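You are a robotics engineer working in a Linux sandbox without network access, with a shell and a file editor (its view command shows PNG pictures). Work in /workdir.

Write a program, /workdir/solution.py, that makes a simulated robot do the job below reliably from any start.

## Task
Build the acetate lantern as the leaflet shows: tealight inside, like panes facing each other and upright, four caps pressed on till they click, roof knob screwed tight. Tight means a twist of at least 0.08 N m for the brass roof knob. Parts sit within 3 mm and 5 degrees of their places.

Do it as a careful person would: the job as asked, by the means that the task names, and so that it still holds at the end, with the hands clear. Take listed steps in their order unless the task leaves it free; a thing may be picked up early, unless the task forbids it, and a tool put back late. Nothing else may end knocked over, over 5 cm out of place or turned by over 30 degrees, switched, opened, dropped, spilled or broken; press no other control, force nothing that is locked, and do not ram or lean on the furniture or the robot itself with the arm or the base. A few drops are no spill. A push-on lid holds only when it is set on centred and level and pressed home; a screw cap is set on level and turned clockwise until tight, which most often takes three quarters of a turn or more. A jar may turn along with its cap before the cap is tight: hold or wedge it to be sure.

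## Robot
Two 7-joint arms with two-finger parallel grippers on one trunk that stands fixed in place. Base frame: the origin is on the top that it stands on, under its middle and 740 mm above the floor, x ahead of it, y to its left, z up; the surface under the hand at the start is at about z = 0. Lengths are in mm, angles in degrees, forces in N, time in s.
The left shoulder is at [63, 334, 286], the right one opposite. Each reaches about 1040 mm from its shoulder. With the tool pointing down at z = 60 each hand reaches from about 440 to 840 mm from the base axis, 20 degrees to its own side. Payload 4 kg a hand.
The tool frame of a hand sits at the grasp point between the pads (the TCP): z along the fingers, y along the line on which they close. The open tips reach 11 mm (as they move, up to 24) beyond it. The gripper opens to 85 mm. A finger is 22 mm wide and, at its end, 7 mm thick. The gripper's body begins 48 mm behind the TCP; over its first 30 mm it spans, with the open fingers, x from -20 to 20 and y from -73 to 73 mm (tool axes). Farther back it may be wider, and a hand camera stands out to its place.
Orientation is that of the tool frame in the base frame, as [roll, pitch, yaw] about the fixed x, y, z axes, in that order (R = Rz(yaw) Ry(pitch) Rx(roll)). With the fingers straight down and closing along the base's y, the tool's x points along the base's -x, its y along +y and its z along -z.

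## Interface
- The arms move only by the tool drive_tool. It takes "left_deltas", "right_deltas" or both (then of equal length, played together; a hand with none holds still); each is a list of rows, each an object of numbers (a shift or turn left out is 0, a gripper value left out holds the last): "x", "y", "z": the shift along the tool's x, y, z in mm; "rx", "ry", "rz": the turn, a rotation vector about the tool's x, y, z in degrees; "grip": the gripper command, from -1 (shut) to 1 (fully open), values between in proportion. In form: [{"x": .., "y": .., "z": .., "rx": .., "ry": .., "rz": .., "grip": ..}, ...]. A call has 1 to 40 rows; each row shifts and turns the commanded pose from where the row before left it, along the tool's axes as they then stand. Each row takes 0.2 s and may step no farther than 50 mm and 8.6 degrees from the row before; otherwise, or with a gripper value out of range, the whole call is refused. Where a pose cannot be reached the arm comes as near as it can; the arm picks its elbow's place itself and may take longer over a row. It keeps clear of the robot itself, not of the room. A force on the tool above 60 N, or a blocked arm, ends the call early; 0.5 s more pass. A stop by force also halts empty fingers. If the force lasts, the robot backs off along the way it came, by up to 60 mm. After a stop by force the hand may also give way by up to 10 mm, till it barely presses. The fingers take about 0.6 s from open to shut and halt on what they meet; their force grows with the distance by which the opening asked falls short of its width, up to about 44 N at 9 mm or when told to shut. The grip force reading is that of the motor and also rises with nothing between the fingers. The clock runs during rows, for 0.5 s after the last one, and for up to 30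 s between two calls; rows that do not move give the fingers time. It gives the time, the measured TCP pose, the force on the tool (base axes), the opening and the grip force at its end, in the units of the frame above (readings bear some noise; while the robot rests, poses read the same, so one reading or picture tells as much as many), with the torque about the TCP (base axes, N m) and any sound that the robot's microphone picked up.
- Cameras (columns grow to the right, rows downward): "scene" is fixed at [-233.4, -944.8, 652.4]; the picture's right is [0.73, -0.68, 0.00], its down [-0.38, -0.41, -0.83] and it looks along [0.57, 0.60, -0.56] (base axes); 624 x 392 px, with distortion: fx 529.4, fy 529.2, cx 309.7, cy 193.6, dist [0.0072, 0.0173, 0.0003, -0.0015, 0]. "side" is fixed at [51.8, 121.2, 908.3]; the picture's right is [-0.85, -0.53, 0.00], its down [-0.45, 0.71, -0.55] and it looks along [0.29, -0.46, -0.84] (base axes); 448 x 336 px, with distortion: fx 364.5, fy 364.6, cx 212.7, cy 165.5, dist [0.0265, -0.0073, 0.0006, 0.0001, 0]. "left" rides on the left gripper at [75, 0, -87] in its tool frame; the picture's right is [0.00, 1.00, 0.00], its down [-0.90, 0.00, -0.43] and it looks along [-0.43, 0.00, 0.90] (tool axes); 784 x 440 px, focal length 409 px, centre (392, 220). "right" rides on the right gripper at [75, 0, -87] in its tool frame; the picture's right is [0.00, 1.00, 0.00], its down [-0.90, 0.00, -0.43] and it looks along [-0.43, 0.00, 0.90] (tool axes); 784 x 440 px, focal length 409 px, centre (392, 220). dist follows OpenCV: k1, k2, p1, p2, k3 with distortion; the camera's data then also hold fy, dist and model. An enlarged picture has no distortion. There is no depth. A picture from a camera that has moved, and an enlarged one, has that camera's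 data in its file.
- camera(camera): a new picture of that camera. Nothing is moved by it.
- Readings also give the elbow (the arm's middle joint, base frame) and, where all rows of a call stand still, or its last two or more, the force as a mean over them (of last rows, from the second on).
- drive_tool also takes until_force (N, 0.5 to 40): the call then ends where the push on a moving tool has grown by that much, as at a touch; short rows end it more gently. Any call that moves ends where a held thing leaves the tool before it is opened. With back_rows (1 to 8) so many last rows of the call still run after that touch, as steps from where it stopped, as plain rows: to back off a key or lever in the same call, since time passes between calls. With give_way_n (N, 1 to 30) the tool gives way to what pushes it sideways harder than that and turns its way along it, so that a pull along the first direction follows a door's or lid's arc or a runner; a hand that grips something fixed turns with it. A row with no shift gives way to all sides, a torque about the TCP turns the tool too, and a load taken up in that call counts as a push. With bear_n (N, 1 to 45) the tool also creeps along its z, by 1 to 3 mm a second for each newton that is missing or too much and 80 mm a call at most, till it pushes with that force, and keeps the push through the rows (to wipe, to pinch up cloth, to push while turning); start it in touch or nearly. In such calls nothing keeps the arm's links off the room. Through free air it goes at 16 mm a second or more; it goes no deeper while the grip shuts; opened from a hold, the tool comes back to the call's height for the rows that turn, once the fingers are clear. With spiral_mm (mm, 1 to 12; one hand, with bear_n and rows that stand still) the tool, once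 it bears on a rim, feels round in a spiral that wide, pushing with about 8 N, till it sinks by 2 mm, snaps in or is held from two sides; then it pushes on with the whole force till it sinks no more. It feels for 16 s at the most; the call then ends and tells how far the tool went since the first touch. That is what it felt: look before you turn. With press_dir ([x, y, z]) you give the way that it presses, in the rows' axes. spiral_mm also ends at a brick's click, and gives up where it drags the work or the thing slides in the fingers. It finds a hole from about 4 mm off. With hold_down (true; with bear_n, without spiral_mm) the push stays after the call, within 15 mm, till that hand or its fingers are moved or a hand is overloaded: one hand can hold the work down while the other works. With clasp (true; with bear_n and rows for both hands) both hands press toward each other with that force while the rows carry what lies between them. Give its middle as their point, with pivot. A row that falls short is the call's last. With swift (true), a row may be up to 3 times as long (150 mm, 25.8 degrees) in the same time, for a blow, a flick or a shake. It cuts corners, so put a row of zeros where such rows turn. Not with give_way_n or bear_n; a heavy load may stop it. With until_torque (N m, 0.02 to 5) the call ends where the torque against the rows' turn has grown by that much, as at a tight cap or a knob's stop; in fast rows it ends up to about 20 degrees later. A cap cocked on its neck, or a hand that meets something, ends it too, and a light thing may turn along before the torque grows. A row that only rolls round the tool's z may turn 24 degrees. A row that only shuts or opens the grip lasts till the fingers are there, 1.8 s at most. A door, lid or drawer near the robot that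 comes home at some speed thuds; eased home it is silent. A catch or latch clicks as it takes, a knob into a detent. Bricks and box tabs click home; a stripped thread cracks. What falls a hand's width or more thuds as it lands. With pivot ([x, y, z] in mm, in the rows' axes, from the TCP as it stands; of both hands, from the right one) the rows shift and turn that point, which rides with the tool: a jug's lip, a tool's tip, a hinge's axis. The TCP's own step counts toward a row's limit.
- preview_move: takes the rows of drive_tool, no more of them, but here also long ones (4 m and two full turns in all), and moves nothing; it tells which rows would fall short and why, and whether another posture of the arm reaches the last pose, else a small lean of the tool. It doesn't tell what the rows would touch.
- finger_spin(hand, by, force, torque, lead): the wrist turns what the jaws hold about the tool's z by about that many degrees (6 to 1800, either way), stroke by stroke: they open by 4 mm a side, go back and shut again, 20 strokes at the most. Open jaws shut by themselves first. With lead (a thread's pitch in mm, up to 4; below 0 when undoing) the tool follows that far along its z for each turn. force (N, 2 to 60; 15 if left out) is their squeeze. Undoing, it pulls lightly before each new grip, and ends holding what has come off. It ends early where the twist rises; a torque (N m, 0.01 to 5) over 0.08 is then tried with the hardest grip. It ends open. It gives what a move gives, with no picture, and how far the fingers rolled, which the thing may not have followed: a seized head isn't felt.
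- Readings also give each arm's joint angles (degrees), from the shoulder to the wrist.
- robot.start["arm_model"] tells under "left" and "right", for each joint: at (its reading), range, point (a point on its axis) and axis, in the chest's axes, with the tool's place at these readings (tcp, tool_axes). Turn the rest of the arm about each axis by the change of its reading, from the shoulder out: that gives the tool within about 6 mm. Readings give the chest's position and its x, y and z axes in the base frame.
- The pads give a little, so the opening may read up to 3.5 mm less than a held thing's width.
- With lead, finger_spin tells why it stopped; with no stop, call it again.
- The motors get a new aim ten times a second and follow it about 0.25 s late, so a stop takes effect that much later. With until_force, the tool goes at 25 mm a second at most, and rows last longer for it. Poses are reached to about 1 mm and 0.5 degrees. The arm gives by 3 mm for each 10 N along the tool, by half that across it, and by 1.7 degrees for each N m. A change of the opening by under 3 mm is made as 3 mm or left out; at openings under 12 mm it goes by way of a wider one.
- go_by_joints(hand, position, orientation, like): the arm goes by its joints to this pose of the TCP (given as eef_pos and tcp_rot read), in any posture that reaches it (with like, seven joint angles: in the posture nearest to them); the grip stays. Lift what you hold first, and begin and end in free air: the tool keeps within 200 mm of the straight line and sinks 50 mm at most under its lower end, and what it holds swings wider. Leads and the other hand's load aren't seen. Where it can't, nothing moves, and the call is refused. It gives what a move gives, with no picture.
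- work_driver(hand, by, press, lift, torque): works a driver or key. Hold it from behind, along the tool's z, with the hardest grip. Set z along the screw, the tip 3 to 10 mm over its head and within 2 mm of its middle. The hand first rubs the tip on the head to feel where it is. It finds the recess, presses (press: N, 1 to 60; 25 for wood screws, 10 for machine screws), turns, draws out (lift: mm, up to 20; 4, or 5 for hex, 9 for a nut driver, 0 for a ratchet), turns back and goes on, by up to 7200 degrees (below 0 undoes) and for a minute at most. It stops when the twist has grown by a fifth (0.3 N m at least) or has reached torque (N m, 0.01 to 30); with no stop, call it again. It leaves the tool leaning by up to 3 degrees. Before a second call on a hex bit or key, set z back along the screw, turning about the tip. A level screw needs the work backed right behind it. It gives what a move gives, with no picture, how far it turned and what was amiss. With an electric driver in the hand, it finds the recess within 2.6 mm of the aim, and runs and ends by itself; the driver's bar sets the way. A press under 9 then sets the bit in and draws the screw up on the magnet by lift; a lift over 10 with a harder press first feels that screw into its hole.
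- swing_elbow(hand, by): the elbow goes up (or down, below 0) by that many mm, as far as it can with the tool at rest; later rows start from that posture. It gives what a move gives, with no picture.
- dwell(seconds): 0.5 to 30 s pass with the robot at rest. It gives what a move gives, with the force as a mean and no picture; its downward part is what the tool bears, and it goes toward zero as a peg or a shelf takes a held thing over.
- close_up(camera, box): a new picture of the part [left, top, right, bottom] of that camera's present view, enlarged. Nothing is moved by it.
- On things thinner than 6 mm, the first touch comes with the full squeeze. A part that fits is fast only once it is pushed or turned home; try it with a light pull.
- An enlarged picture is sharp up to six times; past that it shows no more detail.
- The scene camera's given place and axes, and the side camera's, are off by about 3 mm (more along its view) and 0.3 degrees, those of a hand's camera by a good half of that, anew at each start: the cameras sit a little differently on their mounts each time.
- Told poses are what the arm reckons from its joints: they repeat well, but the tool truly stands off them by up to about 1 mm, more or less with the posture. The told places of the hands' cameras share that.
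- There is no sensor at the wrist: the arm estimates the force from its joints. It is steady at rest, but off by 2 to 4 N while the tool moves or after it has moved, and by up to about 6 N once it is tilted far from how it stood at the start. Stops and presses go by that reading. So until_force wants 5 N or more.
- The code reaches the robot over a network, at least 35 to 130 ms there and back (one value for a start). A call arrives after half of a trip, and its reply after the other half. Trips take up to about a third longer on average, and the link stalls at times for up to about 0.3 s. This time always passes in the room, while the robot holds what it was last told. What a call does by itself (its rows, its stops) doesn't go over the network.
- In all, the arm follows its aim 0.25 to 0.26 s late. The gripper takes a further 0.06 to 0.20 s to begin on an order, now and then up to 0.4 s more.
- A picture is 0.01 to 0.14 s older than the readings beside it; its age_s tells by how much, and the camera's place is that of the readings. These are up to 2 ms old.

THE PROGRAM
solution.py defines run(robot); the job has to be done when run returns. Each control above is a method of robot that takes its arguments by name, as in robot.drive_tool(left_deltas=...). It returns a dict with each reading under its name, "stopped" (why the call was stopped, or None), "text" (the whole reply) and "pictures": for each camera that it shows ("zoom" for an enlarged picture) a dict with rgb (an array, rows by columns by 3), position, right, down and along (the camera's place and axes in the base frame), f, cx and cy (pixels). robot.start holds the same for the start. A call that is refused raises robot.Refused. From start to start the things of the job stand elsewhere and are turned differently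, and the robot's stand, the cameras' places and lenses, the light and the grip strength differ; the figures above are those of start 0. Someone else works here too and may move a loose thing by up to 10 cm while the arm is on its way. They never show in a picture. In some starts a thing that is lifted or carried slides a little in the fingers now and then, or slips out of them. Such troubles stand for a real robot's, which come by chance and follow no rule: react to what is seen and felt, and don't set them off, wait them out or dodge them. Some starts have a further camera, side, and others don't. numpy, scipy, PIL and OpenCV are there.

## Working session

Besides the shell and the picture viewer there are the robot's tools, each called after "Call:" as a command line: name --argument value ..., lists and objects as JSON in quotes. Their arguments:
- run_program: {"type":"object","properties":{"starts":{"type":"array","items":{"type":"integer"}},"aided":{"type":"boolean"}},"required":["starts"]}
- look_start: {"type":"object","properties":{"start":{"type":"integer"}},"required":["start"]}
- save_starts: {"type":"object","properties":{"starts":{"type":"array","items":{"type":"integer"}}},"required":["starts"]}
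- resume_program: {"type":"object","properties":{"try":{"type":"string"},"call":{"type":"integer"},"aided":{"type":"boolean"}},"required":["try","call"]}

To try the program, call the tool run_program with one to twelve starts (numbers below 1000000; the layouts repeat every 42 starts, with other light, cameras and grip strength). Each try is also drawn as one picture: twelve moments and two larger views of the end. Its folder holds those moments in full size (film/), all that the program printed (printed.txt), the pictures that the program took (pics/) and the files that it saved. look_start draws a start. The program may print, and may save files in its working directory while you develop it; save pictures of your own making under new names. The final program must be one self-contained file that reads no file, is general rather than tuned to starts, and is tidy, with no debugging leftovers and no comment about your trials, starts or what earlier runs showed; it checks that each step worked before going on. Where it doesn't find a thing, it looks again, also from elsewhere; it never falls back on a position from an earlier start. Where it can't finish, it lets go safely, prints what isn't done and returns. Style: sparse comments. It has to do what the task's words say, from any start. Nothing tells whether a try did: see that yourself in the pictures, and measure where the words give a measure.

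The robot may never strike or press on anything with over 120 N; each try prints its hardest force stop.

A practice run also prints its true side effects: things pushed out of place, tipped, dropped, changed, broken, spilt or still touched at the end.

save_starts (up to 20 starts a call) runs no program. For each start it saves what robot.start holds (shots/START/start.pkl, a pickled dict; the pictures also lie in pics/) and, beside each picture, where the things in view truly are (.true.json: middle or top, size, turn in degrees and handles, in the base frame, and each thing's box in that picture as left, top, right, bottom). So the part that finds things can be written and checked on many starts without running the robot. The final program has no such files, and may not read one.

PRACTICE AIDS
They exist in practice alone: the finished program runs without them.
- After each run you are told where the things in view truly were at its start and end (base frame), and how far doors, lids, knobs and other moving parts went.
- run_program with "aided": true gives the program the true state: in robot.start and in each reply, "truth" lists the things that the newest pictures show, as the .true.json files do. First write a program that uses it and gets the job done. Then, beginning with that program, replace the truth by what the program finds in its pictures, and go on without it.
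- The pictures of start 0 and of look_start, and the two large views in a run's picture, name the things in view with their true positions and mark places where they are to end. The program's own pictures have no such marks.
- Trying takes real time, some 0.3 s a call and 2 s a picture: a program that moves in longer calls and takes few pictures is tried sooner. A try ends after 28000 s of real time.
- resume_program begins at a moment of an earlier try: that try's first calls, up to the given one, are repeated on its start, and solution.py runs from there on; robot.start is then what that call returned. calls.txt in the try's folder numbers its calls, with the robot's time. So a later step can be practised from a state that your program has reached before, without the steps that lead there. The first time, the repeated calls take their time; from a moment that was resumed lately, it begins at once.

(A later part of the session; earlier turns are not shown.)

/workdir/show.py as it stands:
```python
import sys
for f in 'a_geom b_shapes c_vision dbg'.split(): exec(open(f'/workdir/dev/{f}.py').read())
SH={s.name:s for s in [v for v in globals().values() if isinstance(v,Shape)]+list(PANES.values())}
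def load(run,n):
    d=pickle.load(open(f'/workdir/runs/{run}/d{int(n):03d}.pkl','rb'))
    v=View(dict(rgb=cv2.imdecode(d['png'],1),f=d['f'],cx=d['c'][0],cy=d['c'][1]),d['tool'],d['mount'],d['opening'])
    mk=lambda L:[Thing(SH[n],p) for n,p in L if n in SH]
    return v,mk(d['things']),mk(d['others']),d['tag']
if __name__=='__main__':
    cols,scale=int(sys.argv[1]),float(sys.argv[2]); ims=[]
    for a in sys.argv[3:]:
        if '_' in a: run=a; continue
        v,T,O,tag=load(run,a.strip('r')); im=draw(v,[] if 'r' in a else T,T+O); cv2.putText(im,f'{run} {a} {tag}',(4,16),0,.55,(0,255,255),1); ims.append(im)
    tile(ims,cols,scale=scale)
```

Call:
run_program --starts '[330,331,332,333,334,335,336,337,338,339,340,341]'

```text
start 330: the program ran to its end; ended at 1444 s after 537 calls; force stops 0; side effects: none; picture: runs/046_start330/film.png
truly, at the start (base frame, mm): lantern base middle [185.0, 0.0, 17.0], turned -112.0 degrees; lantern post middle [241.0, 130.0, 72.0], turned -90.0 degrees; lantern post middle [287.0, 130.0, 72.0], turned -90.0 degrees; lantern post middle [333.0, 130.0, 72.0], turned -90.0 degrees; lantern post middle [379.0, 130.0, 72.0], turned -90.0 degrees; battery tealight middle [497.0, 156.0, 18.0], turned -73.0 degrees; green lantern pane middle [351.0, -219.0, 55.0], turned -95.0 degrees; green lantern pane middle [255.0, -210.0, 55.0], turned -95.0 degrees; red lantern pane middle [303.0, -215.0, 55.0], turned -95.0 degrees; red lantern pane middle [399.0, -224.0, 55.0], turned -95.0 degrees; lantern top frame middle [389.0, -22.0, 5.0], turned 113.0 degrees; copper lantern roof middle [404.0, 293.0, 31.0], turned -11.0 degrees; gold post cap middle [485.0, -200.0, 9.0], turned -94.0 degrees; gold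 post cap middle [201.0, -235.0, 9.0], turned 41.0 degrees; gold post cap middle [140.0, -320.0, 9.0], turned 91.0 degrees; gold post cap middle [170.0, -119.0, 9.0], turned 20.0 degrees
truly, at the end (base frame, mm): lantern base middle [185.0, 0.0, 17.0], turned -112.0 degrees; lantern post middle [122.0, -26.0, 80.0], turned -22.0 degrees; lantern post middle [248.0, 26.0, 80.0], turned -112.0 degrees; lantern post middle [211.0, -63.0, 80.0], turned 158.0 degrees; battery tealight middle [185.0, 1.0, 44.0], turned -165.0 degrees; green lantern pane middle [140.0, 18.0, 76.0], turned -112.0 degrees; green lantern pane middle [230.0, -19.0, 76.0], turned -112.0 degrees; red lantern pane middle [167.0, -44.0, 76.0], turned -23.0 degrees; red lantern pane middle [203.0, 45.0, 76.0], turned 157.0 degrees; lantern top frame middle [185.0, -1.0, 133.0], turned 67.0 degrees; copper lantern roof middle [185.0, -1.0, 162.0], turned -113.0 degrees; gold post cap middle [248.0, 26.0, 147.0], turned -88.0 degrees; gold post cap middle [211.0, -63.0, 147.0], turned 7.0 degrees; gold post cap middle [159.0, 62.0, 147.0], turned -41.0 degrees; gold post cap middle [122.0, -26.0, 147.0], turned 31.0 degrees; brass roof knob middle [185.0, -1.0, 196.0], turned -65.0 degrees
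Trouble: the fingers missed the roof.
The lantern is built.

start 331: the program ran to its end; ended at 1323 s after 533 calls; force stops 0; side effects: none; picture: runs/046_start331/film.png
truly, at the start (base frame, mm): lantern base middle [269.0, -385.0, 17.0], turned -176.0 degrees; lantern post middle [223.0, -267.0, 72.0], turned -91.0 degrees; lantern post middle [269.0, -268.0, 72.0], turned -91.0 degrees; lantern post middle [315.0, -269.0, 72.0], turned -91.0 degrees; lantern post middle [360.0, -270.0, 72.0], turned -91.0 degrees; battery tealight middle [211.0, -499.0, 18.0], turned 1.0 degrees; green lantern pane middle [335.0, -589.0, 55.0], turned -91.0 degrees; green lantern pane middle [239.0, -587.0, 55.0], turned -91.0 degrees; red lantern pane middle [287.0, -588.0, 55.0], turned -91.0 degrees; red lantern pane middle [383.0, -590.0, 55.0], turned -91.0 degrees; lantern top frame middle [442.0, -403.0, 5.0], turned -87.0 degrees; copper lantern roof middle [375.0, -158.0, 31.0], turned -78.0 degrees; gold post cap middle [75.0, -580.0, 9.0], turned 179.0 degrees; gold post cap middle [453.0, -627.0, 9.0], turned 135.0 degrees; gold post cap middle [501.0, -523.0, 9.0], turned -4.0 degrees; gold post cap middle [541.0, -668.0, 9.0], turned -81.0 degrees
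truly, at the end (base frame, mm): lantern base middle [269.0, -385.0, 17.0], turned -176.0 degrees; lantern post middle [314.0, -334.0, 80.0], turned -86.0 degrees; lantern post middle [218.0, -340.0, 80.0], turned -86.0 degrees; lantern post middle [225.0, -436.0, 80.0], turned -87.0 degrees; lantern post middle [320.0, -430.0, 80.0], turned -86.0 degrees; battery tealight middle [269.0, -386.0, 44.0], turned -15.0 degrees; green lantern pane middle [272.0, -433.0, 76.0], turned 3.0 degrees; green lantern pane middle [266.0, -337.0, 76.0], turned 3.0 degrees; red lantern pane middle [221.0, -388.0, 76.0], turned -87.0 degrees; red lantern pane middle [317.0, -382.0, 76.0], turned -87.0 degrees; lantern top frame middle [269.0, -385.0, 133.0], turned -87.0 degrees; copper lantern roof middle [269.0, -384.0, 162.0], turned -87.0 degrees; gold post cap middle [218.0, -340.0, 147.0], turned -107.0 degrees; gold post cap middle [314.0, -334.0, 147.0], turned 166.0 degrees; gold post cap middle [225.0, -436.0, 148.0], turned 70.0 degrees; gold post cap middle [321.0, -429.0, 147.0], turned 5.0 degrees
The lantern is built.

start 332: the program ran to its end; ended at 1339 s after 521 calls; force stops 0; side effects: none; picture: runs/046_start332/film.png
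truly, at the start (base frame, mm): lantern base middle [292.0, -412.0, 17.0], turned -134.0 degrees; lantern post middle [205.0, -242.0, 72.0], turned -94.0 degrees; lantern post middle [251.0, -245.0, 72.0], turned -94.0 degrees; lantern post middle [297.0, -248.0, 72.0], turned -94.0 degrees; lantern post middle [343.0, -251.0, 72.0], turned -94.0 degrees; battery tealight middle [149.0, -75.0, 18.0], turned 147.0 degrees; green lantern pane middle [337.0, -598.0, 55.0], turned -93.0 degrees; green lantern pane middle [241.0, -593.0, 55.0], turned -93.0 degrees; red lantern pane middle [289.0, -595.0, 55.0], turned -93.0 degrees; red lantern pane middle [384.0, -601.0, 55.0], turned -93.0 degrees; lantern top frame middle [470.0, -415.0, 5.0], turned -90.0 degrees; copper lantern roof middle [385.0, -132.0, 31.0], turned 123.0 degrees; gold post cap middle [315.0, -695.0, 9.0], turned -163.0 degrees; gold post cap middle [418.0, -750.0, 9.0], turned -116.0 degrees; gold post cap middle [165.0, -480.0, 9.0], turned -156.0 degrees; gold post cap middle [381.0, -709.0, 9.0], turned -55.0 degrees
truly, at the end (base frame, mm): lantern base middle [292.0, -412.0, 17.0], turned -134.0 degrees; lantern post middle [291.0, -344.0, 80.0], turned 46.0 degrees; lantern post middle [224.0, -413.0, 80.0], turned -134.0 degrees; lantern post middle [293.0, -480.0, 80.0], turned -134.0 degrees; lantern post middle [360.0, -411.0, 80.0], turned -134.0 degrees; battery tealight middle [292.0, -412.0, 44.0], turned 73.0 degrees; green lantern pane middle [326.0, -446.0, 76.0], turned 45.0 degrees; green lantern pane middle [258.0, -378.0, 76.0], turned 45.0 degrees; red lantern pane middle [258.0, -446.0, 76.0], turned -45.0 degrees; red lantern pane middle [326.0, -378.0, 76.0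], turned -45.0 degrees; lantern top frame middle [292.0, -412.0, 133.0], turned -45.0 degrees; copper lantern roof middle [292.0, -412.0, 162.0], turned 46.0 degrees; gold post cap middle [293.0, -480.0, 147.0], turned -145.0 degrees; gold post cap middle [360.0, -411.0, 147.0], turned -84.0 degrees; gold post cap middle [224.0, -413.0, 147.0], turned -134.0 degrees; gold post cap middle [291.0, -344.0, 147.0], turned -15.0 degrees
The lantern is built.

start 333: the simulator could not run this start; take another

start 334: the program ran to its end; ended at 1337 s after 532 calls; force stops 0; side effects: none; picture: runs/046_start334/film.png
truly, at the start (base frame, mm): lantern base middle [344.0, -85.0, 17.0], turned 10.0 degrees; lantern post middle [184.0, 102.0, 72.0], turned -67.0 degrees; lantern post middle [227.0, 120.0, 72.0], turned -67.0 degrees; lantern post middle [269.0, 138.0, 72.0], turned -67.0 degrees; lantern post middle [311.0, 156.0, 72.0], turned -67.0 degrees; battery tealight middle [14.0, 109.0, 18.0], turned 17.0 degrees; green lantern pane middle [309.0, -232.0, 55.0], turned -90.0 degrees; green lantern pane middle [213.0, -232.0, 55.0], turned -90.0 degrees; red lantern pane middle [261.0, -232.0, 55.0], turned -90.0 degrees; red lantern pane middle [357.0, -232.0, 55.0], turned -90.0 degrees; lantern top frame middle [61.0, -174.0, 5.0], turned 70.0 degrees; copper lantern roof middle [291.0, 247.0, 31.0], turned 168.0 degrees; gold post cap middle [374.0, -363.0, 9.0], turned -134.0 degrees; gold post cap middle [214.0, -56.0, 9.0], turned 157.0 degrees; gold post cap middle [248.0, -355.0, 9.0], turned -119.0 degrees; gold post cap middle [177.0, -310.0, 9.0], turned 133.0 degrees
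truly, at the end (base frame, mm): lantern base middle [344.0, -85.0, 17.0], turned 10.0 degrees; lantern post middle [305.0, -140.0, 80.0], turned -80.0 degrees; lantern post middle [400.0, -124.0, 80.0], turned -81.0 degrees; lantern post middle [384.0, -29.0, 80.0], turned -80.0 degrees; lantern post middle [289.0, -45.0, 80.0], turned -80.0 degrees; battery tealight middle [344.0, -85.0, 44.0], turned -73.0 degrees; green lantern pane middle [352.0, -132.0, 76.0], turned 9.0 degrees; green lantern pane middle [336.0, -37.0, 76.0], turned 10.0 degrees; red lantern pane middle [297.0, -92.0, 76.0], turned -80.0 degrees; red lantern pane middle [392.0, -76.0, 76.0], turned -80.0 degrees; lantern top frame middle [344.0, -84.0, 133.0], turned 99.0 degrees; copper lantern roof middle [344.0, -84.0, 162.0], turned 99.0 degrees; gold post cap middle [400.0, -124.0, 147.0], turned -165.0 degrees; gold post cap middle [289.0, -46.0, 147.0], turned -98.0 degrees; gold post cap middle [305.0, -140.0, 147.0], turned -47.0 degrees; gold post cap middle [384.0, -29.0, 147.0], turned -37.0 degrees
Trouble: the fingers missed the knob.
The lantern is built.

start 335: the program ran to its end; ended at 1343 s after 496 calls; force stops 0; side effects: none; picture: runs/046_start335/film.png
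truly, at the start (base frame, mm): lantern base middle [184.0, -47.0, 17.0], turned -85.0 degrees; lantern post middle [77.0, 79.0, 72.0], turned -90.0 degrees; lantern post middle [123.0, 80.0, 72.0], turned -90.0 degrees; lantern post middle [169.0, 80.0, 72.0], turned -90.0 degrees; lantern post middle [215.0, 80.0, 72.0], turned -90.0 degrees; battery tealight middle [500.0, 180.0, 18.0], turned 52.0 degrees; green lantern pane middle [317.0, -229.0, 55.0], turned -89.0 degrees; green lantern pane middle [221.0, -231.0, 55.0], turned -89.0 degrees; red lantern pane middle [269.0, -230.0, 55.0], turned -89.0 degrees; red lantern pane middle [365.0, -228.0, 55.0], turned -89.0 degrees; lantern top frame middle [348.0, 25.0, 5.0], turned -78.0 degrees; copper lantern roof middle [269.0, 222.0, 31.0], turned 110.0 degrees; gold post cap middle [330.0, -440.0, 9.0], turned 13.0 degrees; gold post cap middle [246.0, -320.0, 9.0], turned 157.0 degrees; gold post cap middle [282.0, -321.0, 9.0], turned 164.0 degrees; gold post cap middle [422.0, -219.0, 9.0], turned 52.0 degrees
truly, at the end (base frame, mm): lantern base middle [184.0, -47.0, 17.0], turned -86.0 degrees; lantern post middle [133.0, -2.0, 80.0], turned 4.0 degrees; lantern post middle [235.0, -91.0, 80.0], turned 4.0 degrees; lantern post middle [139.0, -98.0, 80.0], turned -86.0 degrees; battery tealight middle [183.0, -46.0, 44.0], turned 37.0 degrees; green lantern pane middle [180.0, 1.0, 76.0], turned 3.0 degrees; green lantern pane middle [186.0, -95.0, 76.0], turned 3.0 degrees; red lantern pane middle [136.0, -50.0, 76.0], turned -87.0 degrees; red lantern pane middle [232.0, -44.0, 76.0], turned -87.0 degrees; lantern top frame middle [183.0, -47.0, 133.0], turned -86.0 degrees; copper lantern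 roof middle [182.0, -46.0, 162.0], turned 94.0 degrees; gold post cap middle [133.0, -2.0, 147.0], turned 104.0 degrees; gold post cap middle [139.0, -98.0, 147.0], turned 23.0 degrees; gold post cap middle [235.0, -91.0, 147.0], turned -110.0 degrees; gold post cap middle [229.0, 4.0, 147.0], turned 90.0 degrees; brass roof knob middle [182.0, -46.0, 196.0], turned 89.0 degrees
The lantern is built.

start 336: the program ran to its end; ended at 1833 s after 840 calls; force stops 0; side effects: none; picture: runs/046_start336/film.png
truly, at the start (base frame, mm): lantern base middle [311.0, -371.0, 17.0], turned -95.0 degrees; lantern post middle [177.0, -250.0, 72.0], turned -91.0 degrees; lantern post middle [223.0, -250.0, 72.0], turned -91.0 degrees; lantern post middle [269.0, -251.0, 72.0], turned -91.0 degrees; lantern post middle [315.0, -251.0, 72.0], turned -91.0 degrees; battery tealight middle [308.0, 1.0, 18.0], turned 151.0 degrees; green lantern pane middle [280.0, -515.0, 55.0], turned -89.0 degrees; green lantern pane middle [184.0, -517.0, 55.0], turned -89.0 degrees; red lantern pane middle [232.0, -516.0, 55.0], turned -89.0 degrees; red lantern pane middle [328.0, -515.0, 55.0], turned -89.0 degrees; lantern top frame middle [467.0, -413.0, 5.0], turned -88.0 degrees; copper lantern roof middle [480.0, -3.0, 31.0], turned -105.0 degrees; gold post cap middle [317.0, -653.0, 9.0], turned -7.0 degrees; gold post cap middle [432.0, -629.0, 9.0], turned -112.0 degrees; gold post cap middle [404.0, -541.0, 9.0], turned 169.0 degrees; gold post cap middle [184.0, -334.0, 9.0], turned -127.0 degrees
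truly, at the end (base frame, mm): lantern base middle [311.0, -371.0, 17.0], turned -95.0 degrees; lantern post middle [363.0, -328.0, 80.0], turned -5.0 degrees; lantern post middle [258.0, -414.0, 80.0], turned -95.0 degrees; lantern post middle [268.0, -319.0, 80.0], turned 176.0 degrees; lantern post middle [354.0, -423.0, 80.0], turned -96.0 degrees; battery tealight middle [311.0, -371.0, 44.0], turned 79.0 degrees; green lantern pane middle [358.0, -375.0, 76.0], turned -95.0 degrees; green lantern pane middle [263.0, -367.0, 76.0], turned -96.0 degrees; red lantern pane middle [316.0, -323.0, 76.0], turned -5.0 degrees; red lantern pane middle [306.0, -419.0, 76.0], turned -6.0 degrees; lantern top frame middle [311.0, -371.0, 133.0], turned -5.0 degrees; copper lantern roof middle [311.0, -370.0, 162.0], turned 175.0 degrees; gold post cap middle [258.0, -414.0, 147.0], turned 44.0 degrees; gold post cap middle [363.0, -328.0, 147.0], turned -65.0 degrees; gold post cap middle [353.0, -423.0, 147.0], turned -172.0 degrees; gold post cap middle [268.0, -319.0, 147.0], turned 143.0 degrees
Trouble: the knob slipped out of the right hand.
Trouble: the knob is not where it was.
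Trouble: the knob is not where it was.
Trouble: the knob is not where it was.
Trouble: the knob is not where it was.
Trouble: the knob is not where it was.
Not done: knob.

start 337: the program ran to its end; ended at 1250 s after 503 calls; force stops 0; side effects: none; picture: runs/046_start337/film.png
truly, at the start (base frame, mm): lantern base middle [274.0, 7.0, 17.0], turned -85.0 degrees; lantern post middle [173.0, 156.0, 72.0], turned -80.0 degrees; lantern post middle [219.0, 164.0, 72.0], turned -80.0 degrees; lantern post middle [264.0, 172.0, 72.0], turned -80.0 degrees; lantern post middle [309.0, 180.0, 72.0], turned -80.0 degrees; battery tealight middle [471.0, 306.0, 18.0], turned 13.0 degrees; green lantern pane middle [353.0, -215.0, 55.0], turned -67.0 degrees; green lantern pane middle [264.0, -252.0, 55.0], turned -67.0 degrees; red lantern pane middle [309.0, -233.0, 55.0], turned -67.0 degrees; red lantern pane middle [397.0, -196.0, 55.0], turned -67.0 degrees; lantern top frame middle [443.0, -2.0, 5.0], turned -89.0 degrees; copper lantern roof middle [443.0, 200.0, 31.0], turned 118.0 degrees; gold post cap middle [506.0, -191.0, 9.0], turned 129.0 degrees; gold post cap middle [405.0, -367.0, 9.0], turned -121.0 degrees; gold post cap middle [322.0, -391.0, 9.0], turned -39.0 degrees; gold post cap middle [292.0, -107.0, 9.0], turned 132.0 degrees
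truly, at the end (base frame, mm): lantern base middle [274.0, 7.0, 17.0], turned -85.0 degrees; lantern post middle [231.0, -45.0, 80.0], turned 5.0 degrees; lantern post middle [222.0, 51.0, 80.0], turned -85.0 degrees; lantern post middle [326.0, -36.0, 80.0], turned -85.0 degrees; lantern post middle [318.0, 59.0, 80.0], turned -85.0 degrees; battery tealight middle [275.0, 7.0, 44.0], turned -22.0 degrees; green lantern pane middle [270.0, 55.0, 76.0], turned 5.0 degrees; green lantern pane middle [278.0, -41.0, 76.0], turned 5.0 degrees; red lantern pane middle [226.0, 3.0, 76.0], turned -85.0 degrees; red lantern pane middle [322.0, 12.0, 76.0], turned -85.0 degrees; lantern top frame middle [274.0, 7.0, 133.0], turned -85.0 degrees; copper lantern roof middle [275.0, 8.0, 162.0], turned 95.0 degrees; gold post cap middle [318.0, 59.0, 147.0], turned 45.0 degrees; gold post cap middle [222.0, 51.0, 147.0], turned -47.0 degrees; gold post cap middle [326.0, -36.0, 147.0], turned 24.0 degrees; gold post cap middle [231.0, -45.0, 147.0], turned 148.0 degrees
The lantern is built.

start 338: the program ran to its end; ended at 1452 s after 567 calls; force stops 0; side effects: none; picture: runs/046_start338/film.png
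truly, at the start (base frame, mm): lantern base middle [222.0, 88.0, 17.0], turned -60.0 degrees; lantern post middle [328.0, 234.0, 72.0], turned -90.0 degrees; lantern post middle [374.0, 233.0, 72.0], turned -90.0 degrees; lantern post middle [420.0, 233.0, 72.0], turned -90.0 degrees; lantern post middle [466.0, 233.0, 72.0], turned -90.0 degrees; battery tealight middle [201.0, 383.0, 18.0], turned 110.0 degrees; green lantern pane middle [440.0, -74.0, 55.0], turned -89.0 degrees; green lantern pane middle [344.0, -76.0, 55.0], turned -89.0 degrees; red lantern pane middle [392.0, -75.0, 55.0], turned -89.0 degrees; red lantern pane middle [488.0, -73.0, 55.0], turned -89.0 degrees; lantern top frame middle [461.0, 107.0, 5.0], turned -92.0 degrees; copper lantern roof middle [334.0, 380.0, 31.0], turned -118.0 degrees; gold post cap middle [274.0, -117.0, 9.0], turned 145.0 degrees; gold post cap middle [188.0, -170.0, 9.0], turned 112.0 degrees; gold post cap middle [80.0, -63.0, 9.0], turned -93.0 degrees; gold post cap middle [358.0, 30.0, 9.0], turned 144.0 degrees
truly, at the end (base frame, mm): lantern base middle [222.0, 88.0, 17.0], turned -60.0 degrees; lantern post middle [156.0, 107.0, 80.0], turned -60.0 degrees; lantern post middle [240.0, 154.0, 80.0], turned -60.0 degrees; lantern post middle [204.0, 23.0, 80.0], turned -150.0 degrees; lantern post middle [287.0, 70.0, 80.0], turned -150.0 degrees; battery tealight middle [222.0, 89.0, 44.0], turned -20.0 degrees; green lantern pane middle [199.0, 131.0, 76.0], turned -151.0 degrees; green lantern pane middle [245.0, 46.0, 76.0], turned -151.0 degrees; red lantern pane middle [264.0, 112.0, 76.0], turned -61.0 degrees; red lantern pane middle [180.0, 65.0, 76.0], turned -61.0 degrees; lantern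 top frame middle [222.0, 88.0, 133.0], turned -151.0 degrees; copper lantern roof middle [221.0, 88.0, 162.0], turned -151.0 degrees; gold post cap middle [156.0, 107.0, 148.0], turned -119.0 degrees; gold post cap middle [287.0, 70.0, 147.0], turned 152.0 degrees; gold post cap middle [204.0, 23.0, 147.0], turned -91.0 degrees; gold post cap middle [240.0, 154.0, 147.0], turned -178.0 degrees
Trouble: the fingers missed the knob.
The lantern is built.

start 339: the program ran to its end; ended at 1581 s after 593 calls; force stops 0; side effects: none; picture: runs/046_start339/film.png
truly, at the start (base frame, mm): lantern base middle [132.0, 53.0, 17.0], turned 91.0 degrees; lantern post middle [295.0, 147.0, 72.0], turned -95.0 degrees; lantern post middle [341.0, 143.0, 72.0], turned -95.0 degrees; lantern post middle [387.0, 139.0, 72.0], turned -95.0 degrees; lantern post middle [433.0, 135.0, 72.0], turned -95.0 degrees; battery tealight middle [307.0, -34.0, 18.0], turned 76.0 degrees; green lantern pane middle [314.0, -221.0, 55.0], turned -101.0 degrees; green lantern pane middle [220.0, -203.0, 55.0], turned -101.0 degrees; red lantern pane middle [267.0, -212.0, 55.0], turned -101.0 degrees; red lantern pane middle [361.0, -230.0, 55.0], turned -101.0 degrees; lantern top frame middle [450.0, 10.0, 5.0], turned -70.0 degrees; copper lantern roof middle [333.0, 244.0, 31.0], turned -55.0 degrees; gold post cap middle [240.0, -324.0, 9.0], turned 175.0 degrees; gold post cap middle [358.0, -99.0, 9.0], turned -18.0 degrees; gold post cap middle [141.0, -116.0, 9.0], turned -11.0 degrees; gold post cap middle [482.0, -208.0, 9.0], turned 120.0 degrees
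truly, at the end (base frame, mm): lantern base middle [158.0, 51.0, 17.0], turned 91.0 degrees; lantern post middle [109.0, 99.0, 80.0], turned -89.0 degrees; lantern post middle [110.0, 3.0, 80.0], turned -89.0 degrees; lantern post middle [205.0, 100.0, 80.0], turned -89.0 degrees; lantern post middle [206.0, 4.0, 80.0], turned -179.0 degrees; battery tealight middle [157.0, 52.0, 44.0], turned 97.0 degrees; green lantern pane middle [158.0, 100.0, 76.0], turned -179.0 degrees; green lantern pane middle [158.0, 3.0, 76.0], turned 1.0 degrees; red lantern pane middle [206.0, 53.0, 76.0], turned -89.0 degrees; red lantern pane middle [110.0, 51.0, 76.0], turned -89.0 degrees; lantern top frame middle [158.0, 52.0, 133.0], turned 1.0 degrees; copper lantern roof middle [159.0, 53.0, 162.0], turned 1.0 degrees; gold post cap middle [206.0, 4.0, 147.0], turned -69.0 degrees; gold post cap middle [110.0, 3.0, 147.0], turned -42.0 degrees; gold post cap middle [205.0, 101.0, 147.0], turned 11.0 degrees; gold post cap middle [109.0, 99.0, 147.0], turned 152.0 degrees
Trouble: the base does not slide.
The lantern is built.

start 340: the program ran to its end; ended at 1200 s after 496 calls; force stops 0; side effects: none; picture: runs/046_start340/film.png
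truly, at the start (base frame, mm): lantern base middle [248.0, 4.0, 17.0], turned 164.0 degrees; lantern post middle [241.0, 130.0, 72.0], turned -90.0 degrees; lantern post middle [287.0, 130.0, 72.0], turned -90.0 degrees; lantern post middle [333.0, 130.0, 72.0], turned -90.0 degrees; lantern post middle [379.0, 130.0, 72.0], turned -90.0 degrees; battery tealight middle [429.0, 195.0, 18.0], turned -107.0 degrees; green lantern pane middle [361.0, -214.0, 55.0], turned -89.0 degrees; green lantern pane middle [265.0, -216.0, 55.0], turned -89.0 degrees; red lantern pane middle [313.0, -215.0, 55.0], turned -89.0 degrees; red lantern pane middle [409.0, -214.0, 55.0], turned -89.0 degrees; lantern top frame middle [439.0, 7.0, 5.0], turned -110.0 degrees; copper lantern roof middle [393.0, 304.0, 31.0], turned 133.0 degrees; gold post cap middle [359.0, -115.0, 9.0], turned 178.0 degrees; gold post cap middle [222.0, -358.0, 9.0], turned -129.0 degrees; gold post cap middle [511.0, -333.0, 9.0], turned 58.0 degrees; gold post cap middle [123.0, -36.0, 9.0], turned -40.0 degrees
truly, at the end (base frame, mm): lantern base middle [248.0, 4.0, 17.0], turned 163.0 degrees; lantern post middle [280.0, -56.0, 80.0], turned -107.0 degrees; lantern post middle [308.0, 36.0, 80.0], turned -17.0 degrees; lantern post middle [188.0, -28.0, 80.0], turned 164.0 degrees; lantern post middle [216.0, 64.0, 80.0], turned -107.0 degrees; battery tealight middle [248.0, 3.0, 44.0], turned -154.0 degrees; green lantern pane middle [202.0, 18.0, 76.0], turned -107.0 degrees; green lantern pane middle [294.0, -10.0, 76.0], turned -107.0 degrees; red lantern pane middle [235.0, -43.0, 76.0], turned -17.0 degrees; red lantern pane middle [262.0, 49.0, 76.0], turned 163.0 degrees; lantern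 top frame middle [248.0, 4.0, 133.0], turned -107.0 degrees; copper lantern roof middle [249.0, 4.0, 162.0], turned 162.0 degrees; gold post cap middle [188.0, -28.0, 147.0], turned 175.0 degrees; gold post cap middle [280.0, -56.0, 147.0], turned -36.0 degrees; gold post cap middle [308.0, 36.0, 147.0], turned 114.0 degrees; gold post cap middle [216.0, 64.0, 147.0], turned 59.0 degrees
The lantern is built.

start 341: the program ran to its end; ended at 1326 s after 515 calls; force stops 0; side effects: none; picture: runs/046_start341/film.png
truly, at the start (base frame, mm): lantern base middle [179.0, -14.0, 17.0], turned -115.0 degrees; lantern post middle [193.0, 137.0, 72.0], turned -91.0 degrees; lantern post middle [239.0, 136.0, 72.0], turned -91.0 degrees; lantern post middle [285.0, 136.0, 72.0], turned -91.0 degrees; lantern post middle [331.0, 135.0, 72.0], turned -91.0 degrees; battery tealight middle [270.0, 201.0, 18.0], turned 67.0 degrees; green lantern pane middle [356.0, -198.0, 55.0], turned -96.0 degrees; green lantern pane middle [261.0, -188.0, 55.0], turned -96.0 degrees; red lantern pane middle [308.0, -193.0, 55.0], turned -96.0 degrees; red lantern pane middle [404.0, -204.0, 55.0], turned -96.0 degrees; lantern top frame middle [377.0, -23.0, 5.0], turned -72.0 degrees; copper lantern roof middle [442.0, 114.0, 31.0], turned -94.0 degrees; gold post cap middle [467.0, -200.0, 9.0], turned -23.0 degrees; gold post cap middle [190.0, -259.0, 9.0], turned -30.0 degrees; gold post cap middle [159.0, -330.0, 9.0], turned 141.0 degrees; gold post cap middle [270.0, -302.0, 9.0], turned 77.0 degrees
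truly, at the end (base frame, mm): lantern base middle [179.0, -14.0, 17.0], turned -115.0 degrees; lantern post middle [115.0, -37.0, 80.0], turned -26.0 degrees; lantern post middle [156.0, 50.0, 80.0], turned -115.0 degrees; lantern post middle [243.0, 9.0, 80.0], turned -25.0 degrees; lantern post middle [202.0, -78.0, 80.0], turned 155.0 degrees; battery tealight middle [179.0, -14.0, 44.0], turned 72.0 degrees; green lantern pane middle [136.0, 7.0, 76.0], turned -116.0 degrees; green lantern pane middle [222.0, -35.0, 76.0], turned -116.0 degrees; red lantern pane middle [158.0, -57.0, 76.0], turned -25.0 degrees; red lantern pane middle [199.0, 30.0, 76.0], turned -26.0 degrees; lantern top frame middle [179.0, -14.0, 133.0], turned -116.0 degrees; copper lantern roof middle [179.0, -14.0, 162.0], turned 153.0 degrees; gold post cap middle [156.0, 50.0, 147.0], turned -3.0 degrees; gold post cap middle [202.0, -78.0, 147.0], turned -97.0 degrees; gold post cap middle [243.0, 9.0, 148.0], turned 76.0 degrees; gold post cap middle [115.0, -37.0, 148.0], turned 2.0 degrees
The lantern is built.
```

```bash
cd /workdir; grep -v "cand \|lantern \[\|^state" runs/046_start336/log.txt | awk '/== knob/{p=1} p' | cut -c1-200; grep "cand knob" runs/046_start336/log.txt | sed -n 6,40p | cut -c1-120; grep -v "cand \|lantern \[\|^state" runs/046_start339/log.txt | head -16 | cut -c1-220
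```

```text
== knob right 38 11.40 [0.00 0.00 1.00] t 1005.30
  141 take knob 0.76 0.95 [-0.50 0.09 -0.52 -0.00 0.00 0.00] [1.05 1.05 0.70 0.68 0.60]
grip 25.60 err [0.16 0.26 -0.10 0.12 -0.20 0.16] [1.00 -2.00 2.20] t 1024.50
stage [440.00 60.00 -0.30 0.00 0.00 -59.80] 0
HEARD heard: thud t 1033.50
STOP stopped in row 27 (right hand): the held thing left the tool; the commanded pose is now the measured one
SLIP knob [440.00 60.56 214.25] t 1033.50 width 0.00
TROUBLE the knob slipped out of the right hand
STOCK missing [('knob', 1)] []
STOCK missing [] [('knob', array([ 291.,  201.,   13., -140.,   90.,    0.]))]
== knob right 75 23.00 [0.00 0.00 1.00] t 1146.10
MISS right [-2.52 2.01 1.26 -0.09 0.00 -0.41] [62.60 48.80 -32.00 51.80 35.50 93.80 -126.90]
  143 take knob 0.49 0.62 [-0.67 -0.43 19.80 -172.25 0.00 0.00] [0.63 0.62 0.62 0.62 0.61]
TROUBLE the knob is not where it was
MISS right [-3.81 3.58 -0.90 0.40 0.10 0.20] [-30.90 6.80 18.90 82.30 -2.60 91.20 3.40]
STOCK missing [('knob', 1)] []
STOCK missing [] [('knob', array([ 291.,  201.,   13., -141.,   90.,    0.]))]
== knob right 75 30.50 [0.00 0.00 1.00] t 1308.00
  145 take knob 0.50 0.84 [-0.46 4.02 0.83 11.42 0.00 0.00] [0.70 0.66 0.66 0.65 0.64]
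TROUBLE the knob is not where it was
STOCK missing [('knob', 1)] []
STOCK missing [] [('knob', array([ 411.,  264.,   20., -180.,   55.,   89.]))]
== knob left -80 18.30 [0.00 0.00 1.00] t 1448.70
  147 take knob 0.26 0.87 [13.57 2.31 15.45 180.00 -55.00 -180.00] [0.52 0.50 0.50 0.48 0.47]
TROUBLE the knob is not where it was
STOCK missing [('knob', 1)] []
elbow 49.60 [-5.60 8.80 49.50 82.90 -7.00 91.30 8.60]
STOCK missing [] []
== knob right 0 6.40 [0.00 0.00 1.00] t 1616.40
MISS right [1.10 2.68 1.04 -0.20 0.00 0.10] [49.00 50.30 -20.90 43.50 16.20 88.20 -3.40]
  148 take knob 0.51 0.83 [1.70 2.75 1.04 -0.00 -0.00 0.00] [0.76 0.76 0.58 0.57 0.57]
TROUBLE the knob is not where it was
STOCK missing [('knob', 1)] []
STOCK missing [] [('knob', array([ 237.,  435.,   20., -180.,   55.,   77.]))]
== knob right 85 35.60 [0.00 0.00 1.00] t 1766.70
MISS right [-3.87 -2.12 3.56 -0.06 -0.50 -0.42] [65.20 49.50 -29.40 55.80 30.50 50.80 -15.90]
  150 take knob 0.53 0.48 [5.73 -3.60 5.34 -13.33 -35.00 0.00] [0.62 0.60 0.56 0.54 0.51]
TROUBLE the knob is not where it was
END ['knob']
   cand knob [279.82 210.13 0.00 0.00 0.00 0.00] [0.73 0.64] 0.73 False
   cand knob [283.18 204.74 0.00 0.00 -0.00 -0.00] [0.70 0.46] 0.70 False
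   cand knob [233.93 430.20 -0.00 0.00 0.00 -0.00] [0.62 0.48] 0.62 False
   cand knob [410.09 192.06 -0.00 0.00 -0.00 0.00] [0.59 0.54] 0.59 False
   cand knob [411.48 257.13 0.00 -0.00 0.00 0.00] [0.53 0.61] 0.53 False
   cand knob [283.39 205.00 0.00 0.00 -0.00 -0.00] [0.68 0.50] 0.68 False
   cand knob [281.29 210.43 0.00 0.00 -0.00 0.00] [0.68 0.63] 0.68 False
   cand knob [410.36 192.35 -0.00 0.00 -0.00 0.00] [0.64 0.63] 0.64 False
   cand knob [233.31 430.18 -0.00 0.00 0.00 -0.00] [0.57 0.45] 0.57 False
   cand knob [412.65 257.65 0.00 -0.00 0.00 0.00] [0.46 0.65] 0.46 False
   cand knob [291.21 201.27 12.80 -140.18 90.00 0.00] [0.83 0.71] 0.83 False
   cand knob [282.31 216.01 20.07 180.00 55.00 87.33] [0.70 0.66] 0.70 True
   cand knob [281.29 210.43 0.00 0.00 -0.00 0.00] [0.68 0.63] 0.68 True
   cand knob [408.09 248.44 20.07 -180.00 55.00 -111.82] [0.64 0.77] 0.64 False
   cand knob [410.36 192.35 -0.00 0.00 -0.00 0.00] [0.64 0.63] 0.64 False
   cand knob [409.30 204.70 20.07 180.00 55.00 98.14] [0.63 0.83] 0.63 False
   cand knob [404.15 189.55 12.80 -44.48 90.00 0.00] [0.59 0.82] 0.59 False
   cand knob [241.65 444.51 20.07 -180.00 55.00 55.75] [0.57 0.37] 0.57 False
   cand knob [233.31 430.18 -0.00 0.00 0.00 -0.00] [0.57 0.45] 0.57 False
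   cand knob [240.30 415.93 12.80 -124.03 90.00 0.00] [0.55 0.31] 0.55 False
   cand knob [406.17 262.02 12.80 47.61 90.00 0.00] [0.55 0.66] 0.55 False
   cand knob [412.65 257.65 0.00 -0.00 0.00 0.00] [0.46 0.65] 0.46 False
   cand knob [312.15 -370.31 171.92 13.81 -2.44 84.80] [0.37 0.07] 0.37 False
   cand knob [310.05 -371.81 184.11 -8.09 2.31 84.37] [0.36 0.06] 0.36 False
   cand knob [410.16 192.38 -0.00 0.00 -0.00 0.00] [0.62 0.55] 0.62 False
   cand knob [410.16 192.40 -0.00 0.00 -0.00 0.00] [0.61 0.55] 0.61 False
   cand knob [279.54 209.78 0.00 0.00 -0.00 0.00] [0.74 0.62] 0.59 False
   cand knob [232.61 429.78 -0.00 0.00 0.00 -0.00] [0.58 0.45] 0.58 False
   cand knob [411.18 257.32 0.00 -0.00 -0.00 -0.00] [0.54 0.66] 0.54 False
   cand knob [283.15 205.27 0.00 0.00 -0.00 -0.00] [0.71 0.51] 0.71 False
   cand knob [410.12 192.46 -0.00 0.00 -0.00 0.00] [0.65 0.64] 0.65 False
   cand knob [413.92 260.18 -0.00 -0.00 0.00 -0.00] [0.56 0.54] 0.56 False
   cand knob [232.60 429.82 -0.00 0.00 0.00 -0.00] [0.54 0.44] 0.54 False
   cand knob [280.56 209.78 0.00 0.00 -0.00 0.00] [0.69 0.64] 0.54 False
   cand knob [290.56 201.31 12.80 -140.83 90.00 0.00] [0.82 0.72] 0.67 False
STOCK missing [('knob', 1)] []
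STOCK missing [] []
   places [8.46 39.39 21.76 0.00 7.91 44.99 -0.85 0.00 9.90 39.39 21.76 25.00 9.77 39.39 21.76 -25.00 9.62 44.99 -0.85 25.00 9.47 44.99 -0.85 -25.00 8.65 23.23 38.54 0.00 10.24 23.23 38.54 25.00]
== slide base [131.93 51.99 -0.00 -0.00 -0.00 1.08] [176.93 51.99 -0.00 -0.00 -0.00 1.08] right 15
  1 take base 0.98 0.92 [-1.52 0.49 0.20 -0.00 -0.00 0.13] [1.26]
grip 44.40 err [0.28 0.08 -0.18 -0.12 -0.30 -0.08] [-1.60 0.00 2.70] t 171.40
TROUBLE the base does not slide
MISS right [1.67 -2.67 1.50 0.00 -0.30 -0.20] [-35.70 7.80 12.10 81.40 -1.60 91.20 1.90]
STOCK missing [] []
== tealight right 8 6.00 [0.00 0.00 1.00] t 220.30
  2 take tealight 0.98 0.75 [0.22 0.91 -1.66 0.00 0.00 -0.00] [1.21]
grip 36.70 err [0.48 0.11 -0.25 -0.23 0.10 -0.20] [-3.00 -3.10 1.40] t 266.60
  3 lantern base 0.99 [-0.57 -0.13 0.34 -0.00 0.00 -0.02]
lower 16.50 False [0.01 0.21 16.37 -0.30 0.10 -0.09] [-0.30 -0.60 0.10]
  4 load tealight 0.92 [-0.13 0.02 -1.02 -0.01 -0.43 0.00] [0.92] t 277.00
  5 near base [0.08 0.51 -0.00 -0.00 0.00 0.01]
```

View /workdir/runs/046_start336/film.png

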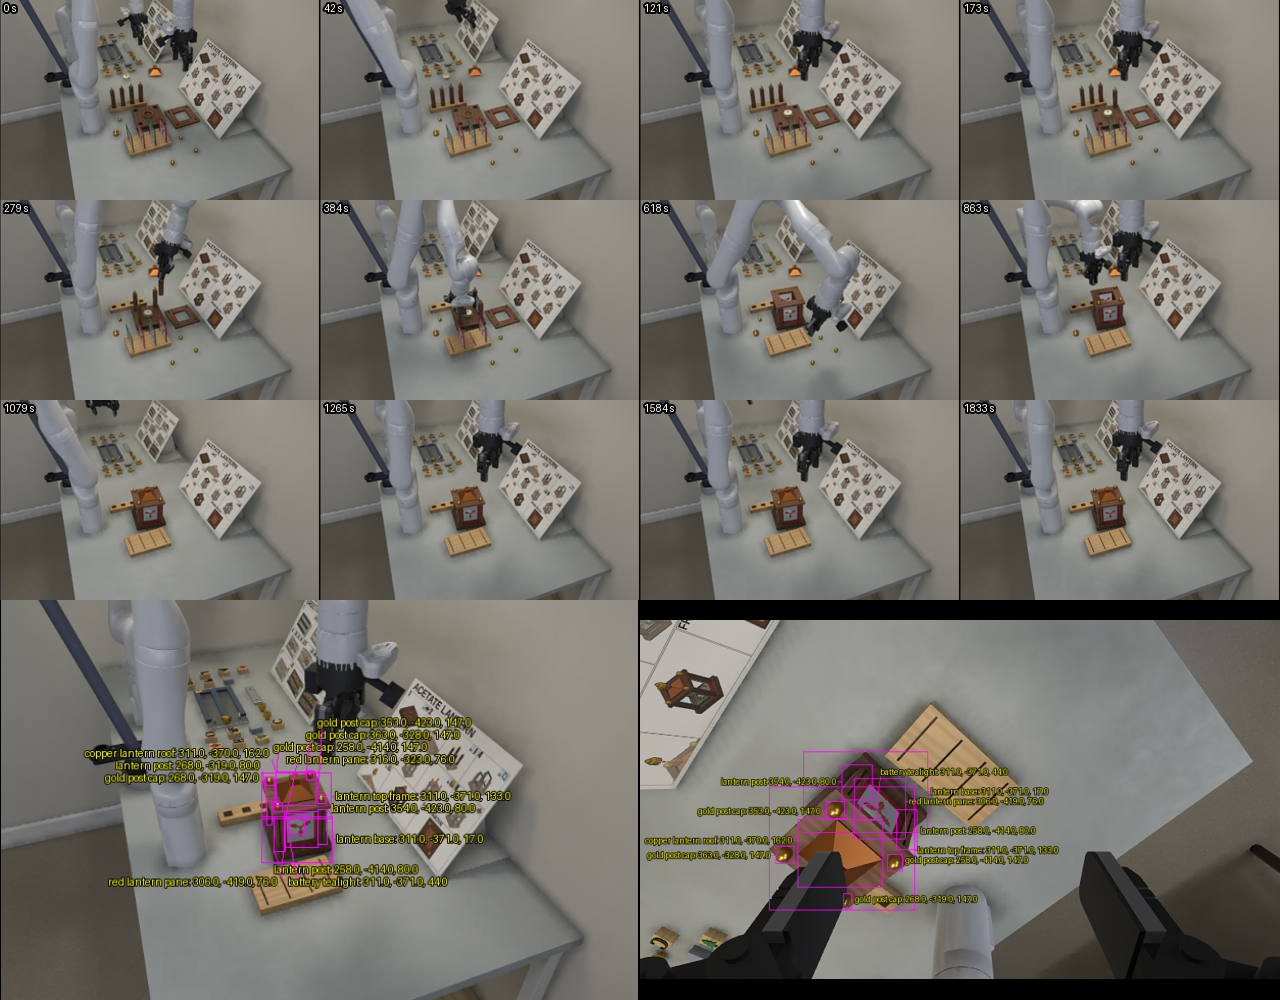

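```bash
cd /workdir; python3 show.py 3 0.6 046_start336 142 143 r143 144 145 r145
```

```text
(no output)
```

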